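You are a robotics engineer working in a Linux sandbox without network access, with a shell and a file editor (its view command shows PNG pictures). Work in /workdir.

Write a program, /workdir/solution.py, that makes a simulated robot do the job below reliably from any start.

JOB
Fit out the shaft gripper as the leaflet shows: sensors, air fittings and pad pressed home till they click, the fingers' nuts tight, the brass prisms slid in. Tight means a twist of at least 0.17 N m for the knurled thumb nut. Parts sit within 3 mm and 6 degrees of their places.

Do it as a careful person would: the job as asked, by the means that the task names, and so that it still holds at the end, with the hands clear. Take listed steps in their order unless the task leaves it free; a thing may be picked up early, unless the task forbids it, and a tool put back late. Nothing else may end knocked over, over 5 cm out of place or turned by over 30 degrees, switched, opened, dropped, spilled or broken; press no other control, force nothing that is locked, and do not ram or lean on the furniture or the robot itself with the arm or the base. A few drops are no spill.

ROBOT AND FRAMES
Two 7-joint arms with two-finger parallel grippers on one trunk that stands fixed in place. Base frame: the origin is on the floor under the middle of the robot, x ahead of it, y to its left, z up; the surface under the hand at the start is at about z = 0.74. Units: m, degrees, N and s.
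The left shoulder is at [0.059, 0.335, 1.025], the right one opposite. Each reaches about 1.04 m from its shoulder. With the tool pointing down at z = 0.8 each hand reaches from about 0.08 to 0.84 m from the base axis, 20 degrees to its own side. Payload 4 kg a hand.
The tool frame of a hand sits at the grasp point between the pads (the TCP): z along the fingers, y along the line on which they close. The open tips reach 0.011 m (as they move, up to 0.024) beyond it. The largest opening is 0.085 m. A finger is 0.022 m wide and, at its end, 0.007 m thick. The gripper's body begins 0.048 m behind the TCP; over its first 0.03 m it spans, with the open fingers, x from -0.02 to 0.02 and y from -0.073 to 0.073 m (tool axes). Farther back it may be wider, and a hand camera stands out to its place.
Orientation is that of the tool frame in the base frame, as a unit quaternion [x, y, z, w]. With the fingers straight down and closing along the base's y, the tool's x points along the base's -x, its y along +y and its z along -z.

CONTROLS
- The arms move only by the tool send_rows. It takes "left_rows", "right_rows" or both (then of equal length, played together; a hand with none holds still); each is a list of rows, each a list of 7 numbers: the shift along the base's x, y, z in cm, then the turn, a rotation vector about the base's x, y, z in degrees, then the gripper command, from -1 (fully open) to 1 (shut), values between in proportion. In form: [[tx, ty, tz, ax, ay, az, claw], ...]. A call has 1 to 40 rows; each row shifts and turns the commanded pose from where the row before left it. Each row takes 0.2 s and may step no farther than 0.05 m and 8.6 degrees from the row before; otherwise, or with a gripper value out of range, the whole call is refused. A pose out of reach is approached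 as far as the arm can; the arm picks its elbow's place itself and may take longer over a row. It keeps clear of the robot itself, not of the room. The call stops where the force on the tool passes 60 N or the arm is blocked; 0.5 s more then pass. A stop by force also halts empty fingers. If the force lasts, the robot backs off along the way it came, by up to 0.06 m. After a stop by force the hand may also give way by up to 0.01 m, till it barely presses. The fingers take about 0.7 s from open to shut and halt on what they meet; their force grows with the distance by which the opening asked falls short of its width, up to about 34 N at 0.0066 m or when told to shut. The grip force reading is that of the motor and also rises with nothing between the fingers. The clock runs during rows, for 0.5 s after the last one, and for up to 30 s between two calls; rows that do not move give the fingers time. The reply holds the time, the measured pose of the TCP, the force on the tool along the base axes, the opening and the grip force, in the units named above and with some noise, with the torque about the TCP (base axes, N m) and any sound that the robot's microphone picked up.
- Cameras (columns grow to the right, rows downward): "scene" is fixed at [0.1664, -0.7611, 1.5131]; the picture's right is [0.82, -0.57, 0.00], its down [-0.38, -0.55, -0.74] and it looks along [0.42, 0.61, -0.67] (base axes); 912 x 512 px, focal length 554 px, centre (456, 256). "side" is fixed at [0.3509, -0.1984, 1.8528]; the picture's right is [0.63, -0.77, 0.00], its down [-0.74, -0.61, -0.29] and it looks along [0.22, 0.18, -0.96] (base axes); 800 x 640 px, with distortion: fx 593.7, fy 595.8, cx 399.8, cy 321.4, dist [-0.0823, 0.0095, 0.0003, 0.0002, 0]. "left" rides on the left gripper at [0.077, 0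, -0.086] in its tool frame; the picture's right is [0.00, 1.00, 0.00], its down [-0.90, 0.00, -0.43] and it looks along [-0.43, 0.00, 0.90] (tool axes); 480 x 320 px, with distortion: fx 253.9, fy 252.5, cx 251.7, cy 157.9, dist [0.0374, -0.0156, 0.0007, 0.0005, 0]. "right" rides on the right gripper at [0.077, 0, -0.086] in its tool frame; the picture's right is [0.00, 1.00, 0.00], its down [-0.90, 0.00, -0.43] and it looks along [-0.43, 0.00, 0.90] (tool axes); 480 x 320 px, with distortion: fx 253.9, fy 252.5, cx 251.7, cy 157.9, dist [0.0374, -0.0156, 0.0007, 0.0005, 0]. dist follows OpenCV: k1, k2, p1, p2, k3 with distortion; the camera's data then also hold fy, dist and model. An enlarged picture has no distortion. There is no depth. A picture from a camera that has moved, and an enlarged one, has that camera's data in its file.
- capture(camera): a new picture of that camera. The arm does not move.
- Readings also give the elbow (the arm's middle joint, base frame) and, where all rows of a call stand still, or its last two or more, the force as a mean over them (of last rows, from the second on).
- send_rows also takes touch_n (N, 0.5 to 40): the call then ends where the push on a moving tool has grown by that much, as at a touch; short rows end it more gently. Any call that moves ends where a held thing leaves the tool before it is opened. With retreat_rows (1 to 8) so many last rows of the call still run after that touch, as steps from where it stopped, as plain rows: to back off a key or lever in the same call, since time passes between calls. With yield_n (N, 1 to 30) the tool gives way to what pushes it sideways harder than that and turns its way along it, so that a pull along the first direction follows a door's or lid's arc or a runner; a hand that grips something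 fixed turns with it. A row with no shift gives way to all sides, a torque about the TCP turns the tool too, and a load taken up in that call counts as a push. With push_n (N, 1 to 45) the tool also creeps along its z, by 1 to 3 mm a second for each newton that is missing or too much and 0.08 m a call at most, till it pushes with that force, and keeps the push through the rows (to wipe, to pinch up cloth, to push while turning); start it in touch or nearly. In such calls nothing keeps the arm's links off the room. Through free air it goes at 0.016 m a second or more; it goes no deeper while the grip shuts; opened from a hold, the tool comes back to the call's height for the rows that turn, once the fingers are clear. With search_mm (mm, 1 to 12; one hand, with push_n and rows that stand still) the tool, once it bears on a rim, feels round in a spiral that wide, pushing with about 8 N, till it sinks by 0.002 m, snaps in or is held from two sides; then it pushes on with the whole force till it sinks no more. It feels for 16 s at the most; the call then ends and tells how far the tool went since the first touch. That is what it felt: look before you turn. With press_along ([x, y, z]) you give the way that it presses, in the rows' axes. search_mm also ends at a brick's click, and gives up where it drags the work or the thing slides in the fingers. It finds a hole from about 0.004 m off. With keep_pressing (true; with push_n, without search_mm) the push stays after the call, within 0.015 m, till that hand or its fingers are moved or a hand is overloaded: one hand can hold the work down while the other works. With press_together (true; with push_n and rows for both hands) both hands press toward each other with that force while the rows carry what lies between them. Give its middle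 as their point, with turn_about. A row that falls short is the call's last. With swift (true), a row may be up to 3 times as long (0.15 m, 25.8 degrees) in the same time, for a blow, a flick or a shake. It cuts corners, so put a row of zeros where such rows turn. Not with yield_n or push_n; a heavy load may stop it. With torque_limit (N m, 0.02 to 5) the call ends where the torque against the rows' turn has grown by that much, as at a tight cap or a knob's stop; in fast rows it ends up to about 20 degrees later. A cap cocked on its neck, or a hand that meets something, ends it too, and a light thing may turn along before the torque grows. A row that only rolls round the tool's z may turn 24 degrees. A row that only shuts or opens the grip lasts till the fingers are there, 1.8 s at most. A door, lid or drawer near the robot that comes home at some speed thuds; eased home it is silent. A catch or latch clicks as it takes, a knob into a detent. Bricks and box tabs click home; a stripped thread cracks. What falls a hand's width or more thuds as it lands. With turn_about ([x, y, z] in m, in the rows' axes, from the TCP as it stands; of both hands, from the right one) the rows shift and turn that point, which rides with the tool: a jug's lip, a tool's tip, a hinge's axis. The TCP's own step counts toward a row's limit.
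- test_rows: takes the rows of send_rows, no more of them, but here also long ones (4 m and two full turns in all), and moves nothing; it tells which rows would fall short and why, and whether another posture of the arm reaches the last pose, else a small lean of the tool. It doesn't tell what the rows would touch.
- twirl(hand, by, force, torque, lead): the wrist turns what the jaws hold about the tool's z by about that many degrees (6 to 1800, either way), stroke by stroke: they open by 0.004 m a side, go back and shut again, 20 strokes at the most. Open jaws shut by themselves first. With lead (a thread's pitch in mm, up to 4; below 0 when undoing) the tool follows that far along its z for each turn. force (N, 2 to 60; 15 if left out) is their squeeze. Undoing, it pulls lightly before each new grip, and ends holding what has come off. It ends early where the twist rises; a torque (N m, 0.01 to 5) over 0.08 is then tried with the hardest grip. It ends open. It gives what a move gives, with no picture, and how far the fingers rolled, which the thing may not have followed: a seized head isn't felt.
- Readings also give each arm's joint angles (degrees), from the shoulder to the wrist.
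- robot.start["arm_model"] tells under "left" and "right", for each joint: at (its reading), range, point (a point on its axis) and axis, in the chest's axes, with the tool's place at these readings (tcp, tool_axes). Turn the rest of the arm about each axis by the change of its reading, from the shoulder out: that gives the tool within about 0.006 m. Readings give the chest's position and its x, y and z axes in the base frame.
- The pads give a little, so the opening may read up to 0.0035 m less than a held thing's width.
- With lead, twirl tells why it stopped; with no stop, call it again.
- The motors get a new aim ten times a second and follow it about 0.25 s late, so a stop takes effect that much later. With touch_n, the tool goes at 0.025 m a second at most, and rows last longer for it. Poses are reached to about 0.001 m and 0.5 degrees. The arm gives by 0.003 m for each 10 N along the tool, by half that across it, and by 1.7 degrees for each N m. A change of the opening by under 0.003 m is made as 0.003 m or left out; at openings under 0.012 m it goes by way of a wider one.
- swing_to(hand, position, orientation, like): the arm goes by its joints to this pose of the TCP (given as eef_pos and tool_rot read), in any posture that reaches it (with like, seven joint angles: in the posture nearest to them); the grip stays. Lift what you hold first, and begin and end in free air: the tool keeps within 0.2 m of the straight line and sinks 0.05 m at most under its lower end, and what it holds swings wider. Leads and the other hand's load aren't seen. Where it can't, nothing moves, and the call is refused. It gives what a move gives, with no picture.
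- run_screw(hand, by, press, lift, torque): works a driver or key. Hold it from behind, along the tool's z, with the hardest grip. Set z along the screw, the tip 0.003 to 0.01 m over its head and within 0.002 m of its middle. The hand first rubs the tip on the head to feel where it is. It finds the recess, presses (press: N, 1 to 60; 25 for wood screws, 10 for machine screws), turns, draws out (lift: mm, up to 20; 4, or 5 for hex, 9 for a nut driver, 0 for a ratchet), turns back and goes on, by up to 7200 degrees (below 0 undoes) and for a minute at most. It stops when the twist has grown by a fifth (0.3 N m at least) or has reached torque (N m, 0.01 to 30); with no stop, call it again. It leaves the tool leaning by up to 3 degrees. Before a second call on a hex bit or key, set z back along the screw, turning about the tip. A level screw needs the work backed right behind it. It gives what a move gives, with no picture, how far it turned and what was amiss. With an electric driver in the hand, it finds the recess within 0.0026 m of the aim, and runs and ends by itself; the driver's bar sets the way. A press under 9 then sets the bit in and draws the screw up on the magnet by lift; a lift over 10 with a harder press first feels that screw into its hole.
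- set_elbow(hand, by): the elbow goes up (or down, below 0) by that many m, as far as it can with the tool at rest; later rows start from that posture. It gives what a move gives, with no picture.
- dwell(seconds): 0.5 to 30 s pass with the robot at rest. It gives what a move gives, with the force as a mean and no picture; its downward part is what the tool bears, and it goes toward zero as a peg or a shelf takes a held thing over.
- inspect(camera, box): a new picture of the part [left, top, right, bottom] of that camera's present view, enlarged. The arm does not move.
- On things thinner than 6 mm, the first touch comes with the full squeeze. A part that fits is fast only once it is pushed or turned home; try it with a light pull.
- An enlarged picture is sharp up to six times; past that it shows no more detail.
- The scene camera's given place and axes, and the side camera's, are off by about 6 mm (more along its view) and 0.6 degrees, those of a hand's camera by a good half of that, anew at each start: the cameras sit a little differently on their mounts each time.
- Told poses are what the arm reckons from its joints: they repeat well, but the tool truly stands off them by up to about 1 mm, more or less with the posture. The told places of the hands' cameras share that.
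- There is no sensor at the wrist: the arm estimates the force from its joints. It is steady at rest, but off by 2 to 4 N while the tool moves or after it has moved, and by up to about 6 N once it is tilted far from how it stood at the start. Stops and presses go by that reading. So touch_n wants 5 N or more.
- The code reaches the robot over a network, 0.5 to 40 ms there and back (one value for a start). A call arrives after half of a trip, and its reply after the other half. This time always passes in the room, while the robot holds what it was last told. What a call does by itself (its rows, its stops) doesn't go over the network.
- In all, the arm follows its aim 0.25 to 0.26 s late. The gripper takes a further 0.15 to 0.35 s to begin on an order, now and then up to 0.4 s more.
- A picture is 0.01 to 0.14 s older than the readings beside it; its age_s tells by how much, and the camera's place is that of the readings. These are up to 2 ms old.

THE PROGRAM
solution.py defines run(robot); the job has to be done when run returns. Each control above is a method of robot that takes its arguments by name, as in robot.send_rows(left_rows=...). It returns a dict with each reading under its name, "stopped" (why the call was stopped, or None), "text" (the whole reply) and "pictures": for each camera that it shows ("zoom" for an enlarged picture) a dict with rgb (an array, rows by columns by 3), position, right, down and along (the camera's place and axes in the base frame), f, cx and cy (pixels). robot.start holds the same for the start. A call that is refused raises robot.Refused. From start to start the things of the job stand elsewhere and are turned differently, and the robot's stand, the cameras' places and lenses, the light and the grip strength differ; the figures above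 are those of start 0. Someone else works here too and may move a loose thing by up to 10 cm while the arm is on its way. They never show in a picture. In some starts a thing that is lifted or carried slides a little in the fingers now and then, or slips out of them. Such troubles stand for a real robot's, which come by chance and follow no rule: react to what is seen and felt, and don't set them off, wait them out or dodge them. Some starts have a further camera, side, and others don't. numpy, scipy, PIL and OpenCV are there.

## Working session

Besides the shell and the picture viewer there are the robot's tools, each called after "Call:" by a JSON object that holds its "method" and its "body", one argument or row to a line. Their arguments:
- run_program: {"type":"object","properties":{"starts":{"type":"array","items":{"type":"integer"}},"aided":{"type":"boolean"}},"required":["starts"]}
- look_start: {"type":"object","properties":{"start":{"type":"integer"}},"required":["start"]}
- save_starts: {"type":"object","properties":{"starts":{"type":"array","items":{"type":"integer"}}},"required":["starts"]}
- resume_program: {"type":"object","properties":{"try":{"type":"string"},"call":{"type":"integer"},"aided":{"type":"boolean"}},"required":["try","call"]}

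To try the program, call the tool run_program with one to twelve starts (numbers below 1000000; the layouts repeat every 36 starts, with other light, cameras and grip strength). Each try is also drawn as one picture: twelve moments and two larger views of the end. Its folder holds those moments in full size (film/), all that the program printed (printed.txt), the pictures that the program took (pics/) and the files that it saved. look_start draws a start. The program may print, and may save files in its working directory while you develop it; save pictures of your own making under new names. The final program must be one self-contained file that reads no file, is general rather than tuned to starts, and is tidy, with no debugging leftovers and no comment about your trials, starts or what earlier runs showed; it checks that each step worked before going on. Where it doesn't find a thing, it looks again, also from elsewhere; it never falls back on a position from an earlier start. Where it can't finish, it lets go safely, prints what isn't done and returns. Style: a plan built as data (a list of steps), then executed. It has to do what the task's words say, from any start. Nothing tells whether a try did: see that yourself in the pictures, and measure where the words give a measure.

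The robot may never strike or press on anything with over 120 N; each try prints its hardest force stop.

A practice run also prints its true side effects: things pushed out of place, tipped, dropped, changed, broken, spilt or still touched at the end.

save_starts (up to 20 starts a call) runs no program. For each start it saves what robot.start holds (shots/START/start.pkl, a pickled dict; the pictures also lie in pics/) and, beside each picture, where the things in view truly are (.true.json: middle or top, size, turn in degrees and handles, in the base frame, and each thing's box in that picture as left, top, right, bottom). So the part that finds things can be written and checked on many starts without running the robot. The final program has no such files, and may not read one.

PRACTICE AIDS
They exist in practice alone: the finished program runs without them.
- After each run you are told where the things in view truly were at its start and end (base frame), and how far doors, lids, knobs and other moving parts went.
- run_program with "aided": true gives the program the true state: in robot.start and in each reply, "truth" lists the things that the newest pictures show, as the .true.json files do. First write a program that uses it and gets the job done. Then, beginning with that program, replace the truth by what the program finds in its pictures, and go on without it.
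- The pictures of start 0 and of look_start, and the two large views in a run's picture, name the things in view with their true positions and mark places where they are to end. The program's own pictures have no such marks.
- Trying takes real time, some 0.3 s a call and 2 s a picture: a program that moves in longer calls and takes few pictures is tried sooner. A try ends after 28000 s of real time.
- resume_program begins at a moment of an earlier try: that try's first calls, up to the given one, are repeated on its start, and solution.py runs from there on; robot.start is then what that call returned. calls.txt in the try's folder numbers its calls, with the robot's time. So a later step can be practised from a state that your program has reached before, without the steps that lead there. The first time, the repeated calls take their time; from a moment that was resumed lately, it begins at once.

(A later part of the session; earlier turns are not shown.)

Call:
{"method": "run_program", "body": {
  "starts": [1012,1013,1014,1015,1016,1017,1018,1019,1020,1021,1022,1023]
}}

```text
start 1012: the program ran to its end; ended at 2705 s after 1379 calls; force stops 0; side effects: none; picture: runs/039_start1012/film.png
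truly, at the start (base frame, m): gripper finger middle [0.565, 0.303, 0.776], turned 44.0 degrees; prism insert middle [0.499, -0.055, 0.758], turned 95.0 degrees; gripper finger middle [0.602, 0.568, 0.776], turned -14.0 degrees; prism insert middle [0.357, -0.031, 0.758], turned 84.0 degrees; gripper finger middle [0.715, 0.419, 0.776], turned -68.0 degrees; prism insert middle [0.475, -0.267, 0.758], turned -168.0 degrees; gripper finger middle [0.735, 0.252, 0.776], turned -87.0 degrees; prism insert middle [0.636, -0.223, 0.758], turned -59.0 degrees; knurled thumb nut middle [0.465, 0.234, 0.752], turned 78.0 degrees; knurled thumb nut middle [0.831, 0.36, 0.752], turned 5.0 degrees; knurled thumb nut middle [0.617, 0.511, 0.752], turned -13.0 degrees; knurled thumb nut middle [0.484, 0.502, 0.752], turned 39.0 degrees; proximity sensor middle [0.648, -0.101, 0.775], turned -117.0 degrees; throttle valve middle [0.419, 0.1, 0.758], turned 47.0 degrees; air silencer middle [0.474, -0.207, 0.76], turned -67.0 degrees; proximity sensor middle [0.622, -0.15, 0.775], turned -117.0 degrees
truly, at the end (base frame, m): gripper finger middle [0.667, 0.049, 0.836], turned 90.0 degrees; prism insert middle [0.667, 0.149, 0.854], turned -90.0 degrees; gripper finger middle [0.595, 0.049, 0.836], turned 90.0 degrees; prism insert middle [0.668, 0.09, 0.854], turned 90.0 degrees; gripper finger middle [0.596, 0.191, 0.836], turned -90.0 degrees; prism insert middle [0.596, 0.149, 0.854], turned -90.0 degrees; gripper finger middle [0.667, 0.191, 0.836], turned -90.0 degrees; prism insert middle [0.595, 0.091, 0.854], turned 90.0 degrees; knurled thumb nut middle [0.668, 0.213, 0.824], turned -34.0 degrees; knurled thumb nut middle [0.595, 0.027, 0.824], turned -121.0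 degrees; knurled thumb nut middle [0.667, 0.027, 0.824], turned 43.0 degrees; knurled thumb nut middle [0.596, 0.213, 0.824], turned -72.0 degrees; proximity sensor middle [0.632, 0.182, 0.823], turned -91.0 degrees; throttle valve middle [0.549, 0.145, 0.788], turned 62.0 degrees; air silencer middle [0.55, 0.195, 0.791], turned -8.0 degrees; proximity sensor middle [0.631, 0.058, 0.823], turned -105.0 degrees
Trouble: the finger slipped out of the jaws.
Screwed a nut onto the back left stud with a twist of 0.21 N m.
Trouble: the thumb nut is no longer where it was.
Screwed a nut onto the back right stud with a twist of 0.19 N m.
Screwed a nut onto the front left stud with a twist of 0.19 N m.
Screwed a nut onto the front right stud with a twist of 0.23 N m.
The shaft gripper is fitted out.

start 1013: the program ran to its end; ended at 3587 s after 1787 calls; force stops 0; side effects: none; picture: runs/039_start1013/film.png
truly, at the start (base frame, m): gripper finger middle [0.388, 0.338, 0.776], turned -104.0 degrees; prism insert middle [0.626, -0.161, 0.758], turned 172.0 degrees; gripper finger middle [0.675, 0.53, 0.776], turned 113.0 degrees; prism insert middle [0.424, 0.146, 0.758], turned 151.0 degrees; gripper finger middle [0.484, 0.237, 0.776], turned -96.0 degrees; prism insert middle [0.616, -0.22, 0.758], turned -105.0 degrees; gripper finger middle [0.492, 0.338, 0.776], turned 21.0 degrees; prism insert middle [0.602, -0.339, 0.758], turned -102.0 degrees; knurled thumb nut middle [0.58, 0.359, 0.752], turned -65.0 degrees; knurled thumb nut middle [0.327, 0.131, 0.752], turned 100.0 degrees; knurled thumb nut middle [0.638, 0.402, 0.752], turned -25.0 degrees; knurled thumb nut middle [0.653, 0.25, 0.752], turned 68.0 degrees; proximity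 sensor middle [0.741, -0.169, 0.775], turned -86.0 degrees; throttle valve middle [0.565, -0.164, 0.758], turned 35.0 degrees; air silencer middle [0.5, -0.13, 0.76], turned -95.0 degrees; proximity sensor middle [0.744, -0.225, 0.775], turned -86.0 degrees
truly, at the end (base frame, m): gripper finger middle [0.595, -0.001, 0.836], turned 90.0 degrees; prism insert middle [0.667, 0.041, 0.854], turned 90.0 degrees; gripper finger middle [0.667, -0.001, 0.836], turned 90.0 degrees; prism insert middle [0.667, 0.099, 0.854], turned -90.0 degrees; gripper finger middle [0.667, 0.141, 0.836], turned -90.0 degrees; prism insert middle [0.596, 0.099, 0.854], turned -90.0 degrees; gripper finger middle [0.595, 0.141, 0.836], turned -90.0 degrees; prism insert middle [0.595, 0.041, 0.854], turned 90.0 degrees; knurled thumb nut middle [0.667, 0.163, 0.824], turned 166.0 degrees; knurled thumb nut middle [0.667, -0.023, 0.824], turned 93.0 degrees; knurled thumb nut middle [0.595, 0.163, 0.824], turned -134.0 degrees; knurled thumb nut middle [0.595, -0.023, 0.824], turned -4.0 degrees; proximity sensor middle [0.631, 0.132, 0.823], turned -60.0 degrees; throttle valve middle [0.549, 0.095, 0.788], turned 65.0 degrees; air silencer middle [0.549, 0.145, 0.791], turned -50.0 degrees; proximity sensor middle [0.631, 0.008, 0.823], turned -75.0 degrees
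Trouble: the sensor slipped out of the jaws.
Trouble: the sensor is no longer where it was.
Trouble: the sensor slipped out of the jaws.
Screwed a nut onto the back left stud with a twist of 0.20 N m.
Screwed a nut onto the back right stud with a twist of 0.22 N m.
Screwed a nut onto the front left stud with a twist of 0.20 N m.
Screwed a nut onto the front right stud with a twist of 0.19 N m.
The shaft gripper is fitted out.

start 1014: the program ran to its end; ended at 2474 s after 1295 calls; force stops 0; side effects: none; picture: runs/039_start1014/film.png
truly, at the start (base frame, m): gripper finger middle [0.359, -0.01, 0.776], turned 39.0 degrees; prism insert middle [0.468, -0.208, 0.758], turned 176.0 degrees; gripper finger middle [0.776, 0.269, 0.776], turned 137.0 degrees; prism insert middle [0.535, -0.333, 0.758], turned 38.0 degrees; gripper finger middle [0.517, 0.29, 0.776], turned -5.0 degrees; prism insert middle [0.462, -0.025, 0.758], turned 26.0 degrees; gripper finger middle [0.672, 0.062, 0.776], turned -6.0 degrees; prism insert middle [0.683, -0.462, 0.758], turned -54.0 degrees; knurled thumb nut middle [0.761, -0.028, 0.752], turned 154.0 degrees; knurled thumb nut middle [0.506, 0.21, 0.752], turned 1.0 degrees; knurled thumb nut middle [0.616, 0.13, 0.752], turned -146.0 degrees; knurled thumb nut middle [0.46, 0.186, 0.752], turned 130.0 degrees; proximity sensor middle [0.696, -0.342, 0.775], turned -90.0 degrees; throttle valve middle [0.586, -0.369, 0.758], turned -108.0 degrees; air silencer middle [0.447, -0.455, 0.76], turned 169.0 degrees; proximity sensor middle [0.696, -0.398, 0.775], turned -90.0 degrees
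truly, at the end (base frame, m): gripper finger middle [0.667, -0.059, 0.836], turned -90.0 degrees; prism insert middle [0.668, -0.1, 0.854], turned -90.0 degrees; gripper finger middle [0.595, -0.2, 0.836], turned 90.0 degrees; prism insert middle [0.596, -0.1, 0.854], turned -90.0 degrees; gripper finger middle [0.596, -0.058, 0.836], turned -90.0 degrees; prism insert middle [0.668, -0.159, 0.854], turned 90.0 degrees; gripper finger middle [0.667, -0.201, 0.836], turned 90.0 degrees; prism insert middle [0.596, -0.159, 0.854], turned 90.0 degrees; knurled thumb nut middle [0.595, -0.222, 0.824], turned 172.0 degrees; knurled thumb nut middle [0.668, -0.037, 0.824], turned -5.0 degrees; knurled thumb nut middle [0.596, -0.036, 0.824], turned 135.0 degrees; knurled thumb nut middle [0.667, -0.223, 0.824], turned 111.0 degrees; proximity sensor middle [0.632, -0.068, 0.823], turned -60.0 degrees; throttle valve middle [0.549, -0.104, 0.788], turned -90.0 degrees; air silencer middle [0.55, -0.054, 0.791], turned -175.0 degrees; proximity sensor middle [0.631, -0.192, 0.823], turned -75.0 degrees
Screwed a nut onto the back left stud with a twist of 0.21 N m.
Screwed a nut onto the back right stud with a twist of 0.24 N m.
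Trouble: the thumb nut is no longer where it was.
Screwed a nut onto the front left stud with a twist of 0.21 N m.
Screwed a nut onto the front right stud with a twist of 0.18 N m.
The shaft gripper is fitted out.

start 1015: the program ran to its end; ended at 2226 s after 1236 calls; force stops 0; side effects: none; picture: runs/039_start1015/film.png
truly, at the start (base frame, m): gripper finger middle [0.522, 0.031, 0.776], turned 85.0 degrees; prism insert middle [0.779, -0.104, 0.758], turned 78.0 degrees; gripper finger middle [0.673, 0.369, 0.776], turned 6.0 degrees; prism insert middle [0.67, -0.183, 0.758], turned 147.0 degrees; gripper finger middle [0.86, 0.326, 0.776], turned 14.0 degrees; prism insert middle [0.527, -0.395, 0.758], turned -145.0 degrees; gripper finger middle [0.537, 0.201, 0.776], turned 33.0 degrees; prism insert middle [0.887, -0.295, 0.758], turned -167.0 degrees; knurled thumb nut middle [0.575, 0.387, 0.752], turned 22.0 degrees; knurled thumb nut middle [0.609, 0.227, 0.752], turned -104.0 degrees; knurled thumb nut middle [0.601, 0.472, 0.752], turned -98.0 degrees; knurled thumb nut middle [0.436, 0.412, 0.752], turned -168.0 degrees; proximity sensor middle [0.747, -0.226, 0.775], turned -59.0 degrees; throttle valve middle [0.513, -0.33, 0.758], turned -34.0 degrees; air silencer middle [0.665, -0.396, 0.76], turned -3.0 degrees; proximity sensor middle [0.776, -0.274, 0.775], turned -59.0 degrees
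truly, at the end (base frame, m): gripper finger middle [0.717, -0.051, 0.836], turned 90.0 degrees; prism insert middle [0.717, -0.009, 0.854], turned 90.0 degrees; gripper finger middle [0.717, 0.091, 0.836], turned -90.0 degrees; prism insert middle [0.646, 0.049, 0.854], turned -90.0 degrees; gripper finger middle [0.645, -0.051, 0.836], turned 90.0 degrees; prism insert middle [0.718, 0.049, 0.854], turned -90.0 degrees; gripper finger middle [0.645, 0.091, 0.836], turned -90.0 degrees; prism insert middle [0.645, -0.009, 0.854], turned 90.0 degrees; knurled thumb nut middle [0.645, 0.113, 0.824], turned -104.0 degrees; knurled thumb nut middle [0.717, -0.073, 0.824], turned -95.0 degrees; knurled thumb nut middle [0.717, 0.113, 0.824], turned 119.0 degrees; knurled thumb nut middle [0.645, -0.073, 0.824], turned -159.0 degrees; proximity sensor middle [0.681, -0.042, 0.823], turned -51.0 degrees; throttle valve middle [0.599, -0.005, 0.788], turned -36.0 degrees; air silencer middle [0.599, -0.055, 0.791], turned -4.0 degrees; proximity sensor middle [0.681, 0.082, 0.823], turned -30.0 degrees
Trouble: the throttle valve is no longer where it was.
Screwed a nut onto the back left stud with a twist of 0.21 N m.
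Screwed a nut onto the back right stud with a twist of 0.23 N m.
Screwed a nut onto the front left stud with a twist of 0.24 N m.
Screwed a nut onto the front right stud with a twist of 0.23 N m.
The shaft gripper is fitted out.

start 1016: the program ran to its end; ended at 2417 s after 1363 calls; force stops 0; side effects: none; picture: runs/039_start1016/film.png
truly, at the start (base frame, m): gripper finger middle [0.91, 0.379, 0.776], turned -178.0 degrees; prism insert middle [0.478, -0.063, 0.758], turned 101.0 degrees; gripper finger middle [0.782, 0.378, 0.776], turned -27.0 degrees; prism insert middle [0.727, -0.136, 0.758], turned -165.0 degrees; gripper finger middle [0.521, 0.387, 0.776], turned -104.0 degrees; prism insert middle [0.518, -0.311, 0.758], turned 118.0 degrees; gripper finger middle [0.688, 0.218, 0.776], turned -113.0 degrees; prism insert middle [0.581, -0.391, 0.758], turned 128.0 degrees; knurled thumb nut middle [0.417, 0.191, 0.752], turned -62.0 degrees; knurled thumb nut middle [0.472, 0.072, 0.752], turned 12.0 degrees; knurled thumb nut middle [0.734, 0.038, 0.752], turned 153.0 degrees; knurled thumb nut middle [0.589, 0.346, 0.752], turned 93.0 degrees; proximity sensor middle [0.725, -0.221, 0.775], turned -89.0 degrees; throttle valve middle [0.637, -0.412, 0.758], turned -153.0 degrees; air silencer middle [0.682, -0.421, 0.76], turned -11.0 degrees; proximity sensor middle [0.726, -0.277, 0.775], turned -89.0 degrees
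truly, at the end (base frame, m): gripper finger middle [0.595, -0.101, 0.836], turned 90.0 degrees; prism insert middle [0.667, -0.059, 0.854], turned 90.0 degrees; gripper finger middle [0.595, 0.041, 0.836], turned -91.0 degrees; prism insert middle [0.596, -0.059, 0.854], turned 90.0 degrees; gripper finger middle [0.667, -0.101, 0.836], turned 90.0 degrees; prism insert middle [0.595, -0.001, 0.854], turned -90.0 degrees; gripper finger middle [0.667, 0.041, 0.836], turned -90.0 degrees; prism insert middle [0.667, -0.001, 0.854], turned -90.0 degrees; knurled thumb nut middle [0.595, -0.123, 0.824], turned -69.0 degrees; knurled thumb nut middle [0.667, -0.123, 0.824], turned 20.0 degrees; knurled thumb nut middle [0.595, 0.063, 0.824], turned -139.0 degrees; knurled thumb nut middle [0.667, 0.063, 0.824], turned -33.0 degrees; proximity sensor middle [0.631, -0.092, 0.823], turned -75.0 degrees; throttle valve middle [0.549, -0.055, 0.788], turned -123.0 degrees; air silencer middle [0.549, -0.105, 0.791], turned 4.0 degrees; proximity sensor middle [0.631, 0.032, 0.823], turned -60.0 degrees
Trouble: the thumb nut slipped out of the jaws.
Trouble: the finger slipped out of the jaws.
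Screwed a nut onto the back left stud with a twist of 0.25 N m.
Screwed a nut onto the back right stud with a twist of 0.23 N m.
Screwed a nut onto the front left stud with a twist of 0.22 N m.
Screwed a nut onto the front right stud with a twist of 0.27 N m.
Trouble: the prism slipped out of the jaws.
Trouble: the prism slipped out of the jaws.
Trouble: the prism slipped out of the jaws.
Trouble: the prism slipped out of the jaws.
The shaft gripper is fitted out.

start 1017: the program ran to its end; ended at 2847 s after 1440 calls; force stops 0; side effects: none; picture: runs/039_start1017/film.png
truly, at the start (base frame, m): gripper finger middle [0.707, 0.363, 0.776], turned -147.0 degrees; prism insert middle [0.725, -0.039, 0.758], turned 11.0 degrees; gripper finger middle [0.453, 0.34, 0.776], turned -133.0 degrees; prism insert middle [0.589, -0.305, 0.758], turned 146.0 degrees; gripper finger middle [0.428, 0.034, 0.776], turned 48.0 degrees; prism insert middle [0.563, -0.208, 0.758], turned -5.0 degrees; gripper finger middle [0.529, 0.233, 0.776], turned -77.0 degrees; prism insert middle [0.755, -0.345, 0.758], turned 76.0 degrees; knurled thumb nut middle [0.63, -0.194, 0.752], turned 143.0 degrees; knurled thumb nut middle [0.761, 0.191, 0.752], turned 157.0 degrees; knurled thumb nut middle [0.727, 0.112, 0.752], turned -123.0 degrees; knurled thumb nut middle [0.685, 0.172, 0.752], turned -66.0 degrees; proximity sensor middle [0.688, -0.283, 0.775], turned -89.0 degrees; throttle valve middle [0.407, -0.099, 0.758], turned -119.0 degrees; air silencer middle [0.755, -0.128, 0.76], turned -136.0 degrees; proximity sensor middle [0.688, -0.339, 0.775], turned -89.0 degrees
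truly, at the end (base frame, m): gripper finger middle [0.595, -0.1, 0.836], turned 90.0 degrees; prism insert middle [0.667, -0.059, 0.854], turned 90.0 degrees; gripper finger middle [0.596, 0.041, 0.836], turned -90.0 degrees; prism insert middle [0.668, 0.0, 0.854], turned -90.0 degrees; gripper finger middle [0.667, -0.101, 0.836], turned 90.0 degrees; prism insert middle [0.595, -0.058, 0.854], turned 90.0 degrees; gripper finger middle [0.667, 0.041, 0.836], turned -90.0 degrees; prism insert middle [0.595, -0.001, 0.854], turned -90.0 degrees; knurled thumb nut middle [0.667, -0.123, 0.824], turned 86.0 degrees; knurled thumb nut middle [0.595, -0.122, 0.824], turned 72.0 degrees; knurled thumb nut middle [0.596, 0.064, 0.824], turned 111.0 degrees; knurled thumb nut middle [0.668, 0.063, 0.824], turned -153.0 degrees; proximity sensor middle [0.631, -0.092, 0.823], turned -60.0 degrees; throttle valve middle [0.549, -0.054, 0.788], turned -91.0 degrees; air silencer middle [0.549, -0.104, 0.791], turned -150.0 degrees; proximity sensor middle [0.632, 0.032, 0.823], turned -60.0 degrees
Screwed a nut onto the back left stud with a twist of 0.20 N m.
Screwed a nut onto the back right stud with a twist of 0.19 N m.
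Screwed a nut onto the front left stud with a twist of 0.22 N m.
Screwed a nut onto the front right stud with a twist of 0.21 N m.
The shaft gripper is fitted out.

start 1018: the program ran to its end; ended at 2082 s after 1134 calls; force stops 0; side effects: none; picture: runs/039_start1018/film.png
truly, at the start (base frame, m): gripper finger middle [0.725, 0.149, 0.776], turned -9.0 degrees; prism insert middle [0.483, -0.176, 0.758], turned 46.0 degrees; gripper finger middle [0.524, 0.169, 0.776], turned -151.0 degrees; prism insert middle [0.726, -0.375, 0.758], turned -88.0 degrees; gripper finger middle [0.632, 0.232, 0.776], turned -149.0 degrees; prism insert middle [0.559, -0.328, 0.758], turned -98.0 degrees; gripper finger middle [0.433, 0.051, 0.776], turned 39.0 degrees; prism insert middle [0.381, -0.258, 0.758], turned -142.0 degrees; knurled thumb nut middle [0.566, 0.323, 0.752], turned -15.0 degrees; knurled thumb nut middle [0.651, -0.191, 0.752], turned -102.0 degrees; knurled thumb nut middle [0.718, 0.242, 0.752], turned -27.0 degrees; knurled thumb nut middle [0.499, 0.25, 0.752], turned -101.0 degrees; proximity sensor middle [0.757, -0.225, 0.775], turned -93.0 degrees; throttle valve middle [0.491, -0.098, 0.758], turned 116.0 degrees; air silencer middle [0.542, -0.21, 0.76], turned 65.0 degrees; proximity sensor middle [0.754, -0.281, 0.775], turned -93.0 degrees
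truly, at the end (base frame, m): gripper finger middle [0.595, -0.101, 0.836], turned 90.0 degrees; prism insert middle [0.667, -0.059, 0.854], turned 90.0 degrees; gripper finger middle [0.667, 0.041, 0.836], turned -90.0 degrees; prism insert middle [0.595, -0.059, 0.854], turned 90.0 degrees; gripper finger middle [0.595, 0.041, 0.836], turned -90.0 degrees; prism insert middle [0.667, -0.001, 0.854], turned -90.0 degrees; gripper finger middle [0.667, -0.101, 0.836], turned 90.0 degrees; prism insert middle [0.596, -0.001, 0.854], turned -90.0 degrees; knurled thumb nut middle [0.667, 0.063, 0.824], turned -117.0 degrees; knurled thumb nut middle [0.667, -0.123, 0.824], turned -10.0 degrees; knurled thumb nut middle [0.595, -0.123, 0.824], turned -113.0 degrees; knurled thumb nut middle [0.595, 0.063, 0.824], turned -117.0 degrees; proximity sensor middle [0.631, 0.032, 0.823], turned -74.0 degrees; throttle valve middle [0.549, -0.005, 0.788], turned 100.0 degrees; air silencer middle [0.549, 0.045, 0.791], turned 51.0 degrees; proximity sensor middle [0.631, -0.092, 0.823], turned -60.0 degrees
Screwed a nut onto the back left stud with a twist of 0.28 N m.
Screwed a nut onto the back right stud with a twist of 0.24 N m.
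Trouble: the thumb nut is no longer where it was.
Screwed a nut onto the front left stud with a twist of 0.27 N m.
Screwed a nut onto the front right stud with a twist of 0.25 N m.
The shaft gripper is fitted out.

start 1019: the program ran to its end; ended at 2845 s after 1498 calls; force stops 0; side effects: none; picture: runs/039_start1019/film.png
truly, at the start (base frame, m): gripper finger middle [0.671, 0.305, 0.776], turned 14.0 degrees; prism insert middle [0.855, -0.153, 0.758], turned 169.0 degrees; gripper finger middle [0.765, 0.476, 0.776], turned -164.0 degrees; prism insert middle [0.474, -0.024, 0.758], turned -81.0 degrees; gripper finger middle [0.566, 0.28, 0.776], turned -121.0 degrees; prism insert middle [0.733, 0.043, 0.758], turned -9.0 degrees; gripper finger middle [0.393, 0.283, 0.776], turned -22.0 degrees; prism insert middle [0.833, -0.286, 0.758], turned -138.0 degrees; knurled thumb nut middle [0.397, 0.198, 0.752], turned -67.0 degrees; knurled thumb nut middle [0.564, 0.37, 0.752], turned 136.0 degrees; knurled thumb nut middle [0.768, 0.259, 0.752], turned 50.0 degrees; knurled thumb nut middle [0.508, 0.397, 0.752], turned 9.0 degrees; proximity sensor middle [0.703, -0.129, 0.775], turned -92.0 degrees; throttle valve middle [0.458, -0.244, 0.758], turned 112.0 degrees; air silencer middle [0.452, -0.376, 0.76], turned 139.0 degrees; proximity sensor middle [0.701, -0.185, 0.775], turned -92.0 degrees
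truly, at the end (base frame, m): gripper finger middle [0.667, -0.001, 0.836], turned 90.0 degrees; prism insert middle [0.595, 0.041, 0.854], turned 90.0 degrees; gripper finger middle [0.595, -0.001, 0.836], turned 90.0 degrees; prism insert middle [0.667, 0.099, 0.854], turned -90.0 degrees; gripper finger middle [0.667, 0.141, 0.836], turned -90.0 degrees; prism insert middle [0.667, 0.041, 0.854], turned 90.0 degrees; gripper finger middle [0.595, 0.141, 0.836], turned -90.0 degrees; prism insert middle [0.595, 0.099, 0.854], turned -90.0 degrees; knurled thumb nut middle [0.667, -0.023, 0.824], turned -74.0 degrees; knurled thumb nut middle [0.667, 0.163, 0.824], turned -107.0 degrees; knurled thumb nut middle [0.595, -0.023, 0.824], turned -126.0 degrees; knurled thumb nut middle [0.595, 0.163, 0.824], turned -135.0 degrees; proximity sensor middle [0.631, 0.008, 0.823], turned -75.0 degrees; throttle valve middle [0.549, 0.095, 0.788], turned 156.0 degrees; air silencer middle [0.549, -0.005, 0.791], turned 139.0 degrees; proximity sensor middle [0.631, 0.132, 0.823], turned -60.0 degrees
Trouble: the thumb nut slipped out of the jaws.
Screwed a nut onto the back left stud with a twist of 0.17 N m.
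Screwed a nut onto the back right stud with a twist of 0.22 N m.
Screwed a nut onto the front left stud with a twist of 0.21 N m.
Screwed a nut onto the front right stud with a twist of 0.20 N m.
The shaft gripper is fitted out.

start 1020: the program ran to its end; ended at 2726 s after 1416 calls; force stops 0; side effects: none; picture: runs/039_start1020/film.png
truly, at the start (base frame, m): gripper finger middle [0.428, 0.032, 0.776], turned -179.0 degrees; prism insert middle [0.523, -0.201, 0.758], turned -159.0 degrees; gripper finger middle [0.581, 0.519, 0.776], turned 103.0 degrees; prism insert middle [0.397, -0.119, 0.758], turned -35.0 degrees; gripper finger middle [0.527, 0.261, 0.776], turned -122.0 degrees; prism insert middle [0.546, -0.138, 0.758], turned 6.0 degrees; gripper finger middle [0.855, 0.324, 0.776], turned -138.0 degrees; prism insert middle [0.474, -0.273, 0.758], turned 31.0 degrees; knurled thumb nut middle [0.768, 0.148, 0.752], turned -28.0 degrees; knurled thumb nut middle [0.452, 0.11, 0.752], turned -53.0 degrees; knurled thumb nut middle [0.673, 0.417, 0.752], turned -180.0 degrees; knurled thumb nut middle [0.373, 0.277, 0.752], turned 90.0 degrees; proximity sensor middle [0.639, -0.191, 0.775], turned -77.0 degrees; throttle valve middle [0.64, -0.109, 0.758], turned 166.0 degrees; air silencer middle [0.76, -0.316, 0.76], turned 165.0 degrees; proximity sensor middle [0.651, -0.245, 0.775], turned -77.0 degrees
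truly, at the end (base frame, m): gripper finger middle [0.595, 0.141, 0.836], turned -90.0 degrees; prism insert middle [0.596, 0.099, 0.854], turned -90.0 degrees; gripper finger middle [0.667, -0.001, 0.836], turned 90.0 degrees; prism insert middle [0.667, 0.041, 0.854], turned 90.0 degrees; gripper finger middle [0.667, 0.141, 0.836], turned -90.0 degrees; prism insert middle [0.667, 0.099, 0.854], turned -90.0 degrees; gripper finger middle [0.595, -0.001, 0.836], turned 90.0 degrees; prism insert middle [0.595, 0.041, 0.854], turned 90.0 degrees; knurled thumb nut middle [0.595, -0.023, 0.824], turned -95.0 degrees; knurled thumb nut middle [0.667, 0.163, 0.824], turned -117.0 degrees; knurled thumb nut middle [0.595, 0.163, 0.824], turned 29.0 degrees; knurled thumb nut middle [0.667, -0.023, 0.824], turned 77.0 degrees; proximity sensor middle [0.631, 0.132, 0.823], turned -45.0 degrees; throttle valve middle [0.549, 0.045, 0.788], turned 150.0 degrees; air silencer middle [0.549, -0.005, 0.791], turned 166.0 degrees; proximity sensor middle [0.631, 0.008, 0.823], turned -60.0 degrees
Screwed a nut onto the back left stud with a twist of 0.23 N m.
Screwed a nut onto the back right stud with a twist of 0.19 N m.
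Trouble: the thumb nut slipped out of the jaws.
Screwed a nut onto the front left stud with a twist of 0.21 N m.
Screwed a nut onto the front right stud with a twist of 0.22 N m.
Trouble: the prism slipped out of the jaws.
Trouble: the prism slipped out of the jaws.
The shaft gripper is fitted out.

start 1021: the program ran to its end; ended at 2474 s after 1317 calls; force stops 0; side effects: none; picture: runs/039_start1021/film.png
truly, at the start (base frame, m): gripper finger middle [0.627, 0.187, 0.776], turned 168.0 degrees; prism insert middle [0.484, -0.242, 0.758], turned -90.0 degrees; gripper finger middle [0.462, 0.359, 0.776], turned -79.0 degrees; prism insert middle [0.498, 0.117, 0.758], turned 179.0 degrees; gripper finger middle [0.705, 0.262, 0.776], turned -97.0 degrees; prism insert middle [0.597, -0.153, 0.758], turned -97.0 degrees; gripper finger middle [0.517, 0.269, 0.776], turned -15.0 degrees; prism insert middle [0.636, -0.198, 0.758], turned -109.0 degrees; knurled thumb nut middle [0.809, 0.243, 0.752], turned -46.0 degrees; knurled thumb nut middle [0.779, 0.429, 0.752], turned -68.0 degrees; knurled thumb nut middle [0.619, 0.436, 0.752], turned 143.0 degrees; knurled thumb nut middle [0.939, 0.239, 0.752], turned 151.0 degrees; proximity sensor middle [0.767, -0.217, 0.775], turned -72.0 degrees; throttle valve middle [0.492, -0.031, 0.758], turned -139.0 degrees; air silencer middle [0.54, -0.026, 0.76], turned -19.0 degrees; proximity sensor middle [0.784, -0.27, 0.775], turned -72.0 degrees
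truly, at the end (base frame, m): gripper finger middle [0.717, -0.051, 0.836], turned 90.0 degrees; prism insert middle [0.645, 0.049, 0.854], turned -90.0 degrees; gripper finger middle [0.645, 0.091, 0.836], turned -90.0 degrees; prism insert middle [0.717, -0.009, 0.854], turned 90.0 degrees; gripper finger middle [0.717, 0.091, 0.836], turned -91.0 degrees; prism insert middle [0.717, 0.049, 0.854], turned -91.0 degrees; gripper finger middle [0.645, -0.051, 0.836], turned 90.0 degrees; prism insert middle [0.645, -0.009, 0.854], turned 90.0 degrees; knurled thumb nut middle [0.717, -0.073, 0.824], turned -157.0 degrees; knurled thumb nut middle [0.645, 0.113, 0.824], turned -152.0 degrees; knurled thumb nut middle [0.717, 0.113, 0.824], turned 3.0 degrees; knurled thumb nut middle [0.645, -0.073, 0.824], turned 145.0 degrees; proximity sensor middle [0.681, -0.042, 0.823], turned -46.0 degrees; throttle valve middle [0.599, -0.005, 0.788], turned -154.0 degrees; air silencer middle [0.599, 0.095, 0.791], turned 10.0 degrees; proximity sensor middle [0.681, 0.082, 0.823], turned -45.0 degrees
Screwed a nut onto the back left stud with a twist of 0.20 N m.
Screwed a nut onto the back right stud with a twist of 0.21 N m.
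Screwed a nut onto the front left stud with a twist of 0.20 N m.
Screwed a nut onto the front right stud with a twist of 0.21 N m.
The shaft gripper is fitted out.

start 1022: the program ran to its end; ended at 2167 s after 1190 calls; force stops 0; side effects: none; picture: runs/039_start1022/film.png
truly, at the start (base frame, m): gripper finger middle [0.49, 0.321, 0.776], turned -20.0 degrees; prism insert middle [0.77, -0.375, 0.758], turned 123.0 degrees; gripper finger middle [0.601, 0.358, 0.776], turned -92.0 degrees; prism insert middle [0.808, -0.304, 0.758], turned 10.0 degrees; gripper finger middle [0.522, 0.098, 0.776], turned 164.0 degrees; prism insert middle [0.614, -0.478, 0.758], turned 80.0 degrees; gripper finger middle [0.814, 0.3, 0.776], turned -80.0 degrees; prism insert middle [0.55, -0.314, 0.758], turned 89.0 degrees; knurled thumb nut middle [0.702, 0.226, 0.752], turned -36.0 degrees; knurled thumb nut middle [0.69, 0.316, 0.752], turned 166.0 degrees; knurled thumb nut middle [0.436, 0.18, 0.752], turned -95.0 degrees; knurled thumb nut middle [0.856, 0.415, 0.752], turned -16.0 degrees; proximity sensor middle [0.673, -0.243, 0.775], turned -85.0 degrees; throttle valve middle [0.435, -0.356, 0.758], turned 102.0 degrees; air silencer middle [0.799, -0.029, 0.76], turned 156.0 degrees; proximity sensor middle [0.678, -0.298, 0.775], turned -85.0 degrees
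truly, at the end (base frame, m): gripper finger middle [0.645, 0.041, 0.836], turned -90.0 degrees; prism insert middle [0.645, 0.0, 0.854], turned -90.0 degrees; gripper finger middle [0.717, 0.041, 0.836], turned -90.0 degrees; prism insert middle [0.645, -0.059, 0.854], turned 90.0 degrees; gripper finger middle [0.717, -0.101, 0.836], turned 90.0 degrees; prism insert middle [0.716, -0.059, 0.854], turned 90.0 degrees; gripper finger middle [0.645, -0.101, 0.836], turned 90.0 degrees; prism insert middle [0.717, -0.001, 0.854], turned -90.0 degrees; knurled thumb nut middle [0.645, 0.063, 0.824], turned -152.0 degrees; knurled thumb nut middle [0.717, 0.063, 0.824], turned 80.0 degrees; knurled thumb nut middle [0.717, -0.123, 0.824], turned -107.0 degrees; knurled thumb nut middle [0.645, -0.123, 0.824], turned -146.0 degrees; proximity sensor middle [0.681, -0.092, 0.823], turned -76.0 degrees; throttle valve middle [0.599, -0.055, 0.788], turned 117.0 degrees; air silencer middle [0.599, -0.105, 0.791], turned 141.0 degrees; proximity sensor middle [0.681, 0.032, 0.823], turned -60.0 degrees
Trouble: the throttle valve is no longer where it was.
Screwed a nut onto the back left stud with a twist of 0.27 N m.
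Screwed a nut onto the back right stud with a twist of 0.25 N m.
Screwed a nut onto the front left stud with a twist of 0.24 N m.
Screwed a nut onto the front right stud with a twist of 0.27 N m.
The shaft gripper is fitted out.

start 1023: the program ran to its end; ended at 2817 s after 1419 calls; force stops 0; side effects: none; picture: runs/039_start1023/film.png
truly, at the start (base frame, m): gripper finger middle [0.391, 0.212, 0.776], turned 46.0 degrees; prism insert middle [0.572, 0.252, 0.758], turned -129.0 degrees; gripper finger middle [0.681, 0.507, 0.776], turned -53.0 degrees; prism insert middle [0.59, -0.112, 0.758], turned 171.0 degrees; gripper finger middle [0.67, 0.268, 0.776], turned -169.0 degrees; prism insert middle [0.686, -0.279, 0.758], turned 152.0 degrees; gripper finger middle [0.478, 0.354, 0.776], turned -40.0 degrees; prism insert middle [0.355, -0.196, 0.758], turned 43.0 degrees; knurled thumb nut middle [0.513, 0.449, 0.752], turned 19.0 degrees; knurled thumb nut middle [0.855, 0.46, 0.752], turned -11.0 degrees; knurled thumb nut middle [0.68, 0.344, 0.752], turned -51.0 degrees; knurled thumb nut middle [0.383, 0.12, 0.752], turned -149.0 degrees; proximity sensor middle [0.717, -0.149, 0.775], turned -110.0 degrees; throttle valve middle [0.724, 0.123, 0.758], turned 113.0 degrees; air silencer middle [0.529, -0.221, 0.76], turned 5.0 degrees; proximity sensor middle [0.697, -0.202, 0.775], turned -110.0 degrees
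truly, at the end (base frame, m): gripper finger middle [0.667, -0.001, 0.836], turned 90.0 degrees; prism insert middle [0.667, 0.041, 0.854], turned 90.0 degrees; gripper finger middle [0.667, 0.141, 0.836], turned -91.0 degrees; prism insert middle [0.667, 0.099, 0.854], turned -91.0 degrees; gripper finger middle [0.595, -0.001, 0.836], turned 90.0 degrees; prism insert middle [0.596, 0.1, 0.854], turned -90.0 degrees; gripper finger middle [0.595, 0.142, 0.836], turned -90.0 degrees; prism insert middle [0.595, 0.041, 0.854], turned 90.0 degrees; knurled thumb nut middle [0.596, 0.163, 0.824], turned -91.0 degrees; knurled thumb nut middle [0.595, -0.023, 0.824], turned -159.0 degrees; knurled thumb nut middle [0.668, 0.163, 0.824], turned -178.0 degrees; knurled thumb nut middle [0.667, -0.023, 0.824], turned -162.0 degrees; proximity sensor middle [0.631, 0.008, 0.823], turned -90.0 degrees; throttle valve middle [0.549, 0.045, 0.788], turned 112.0 degrees; air silencer middle [0.55, 0.145, 0.791], turned -10.0 degrees; proximity sensor middle [0.632, 0.132, 0.823], turned -75.0 degrees
Screwed a nut onto the back left stud with a twist of 0.20 N m.
Screwed a nut onto the back right stud with a twist of 0.20 N m.
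Screwed a nut onto the front left stud with a twist of 0.20 N m.
Screwed a nut onto the front right stud with a twist of 0.20 N m.
Trouble: the prism slipped out of the jaws.
The shaft gripper is fitted out.
```

```bash
cd /workdir; cat > dev/ends.py <<'EOF'
import sys,glob,cv2,numpy as np
tiles=[]
for d in sorted(glob.glob(f'/workdir/runs/{sys.argv[1]}_*')):
    f=sorted(glob.glob(d+'/pics/*.png')+glob.glob(d+'/pics/*.jpg'),key=lambda p:int(p.split('/')[-1].split('_')[0]))[-int(sys.argv[2])]
    im=cv2.resize(cv2.imread(f),(510,340),interpolation=cv2.INTER_AREA)
    cv2.putText(im,d[-4:],(5,22),0,.7,(0,255,255),2); tiles.append(im)
cv2.imwrite(f'/workdir/v/ends_{sys.argv[1]}_{sys.argv[2]}.png',np.vstack([np.hstack(tiles[i:i+3]) for i in range(0,12,3)]))
EOF
ls runs/039_start1012/pics | tail -4; python dev/ends.py 039 1; python dev/ends.py 039 2
```

```text
976_zoom.json
976_zoom.png
978_zoom.json
978_zoom.png
```

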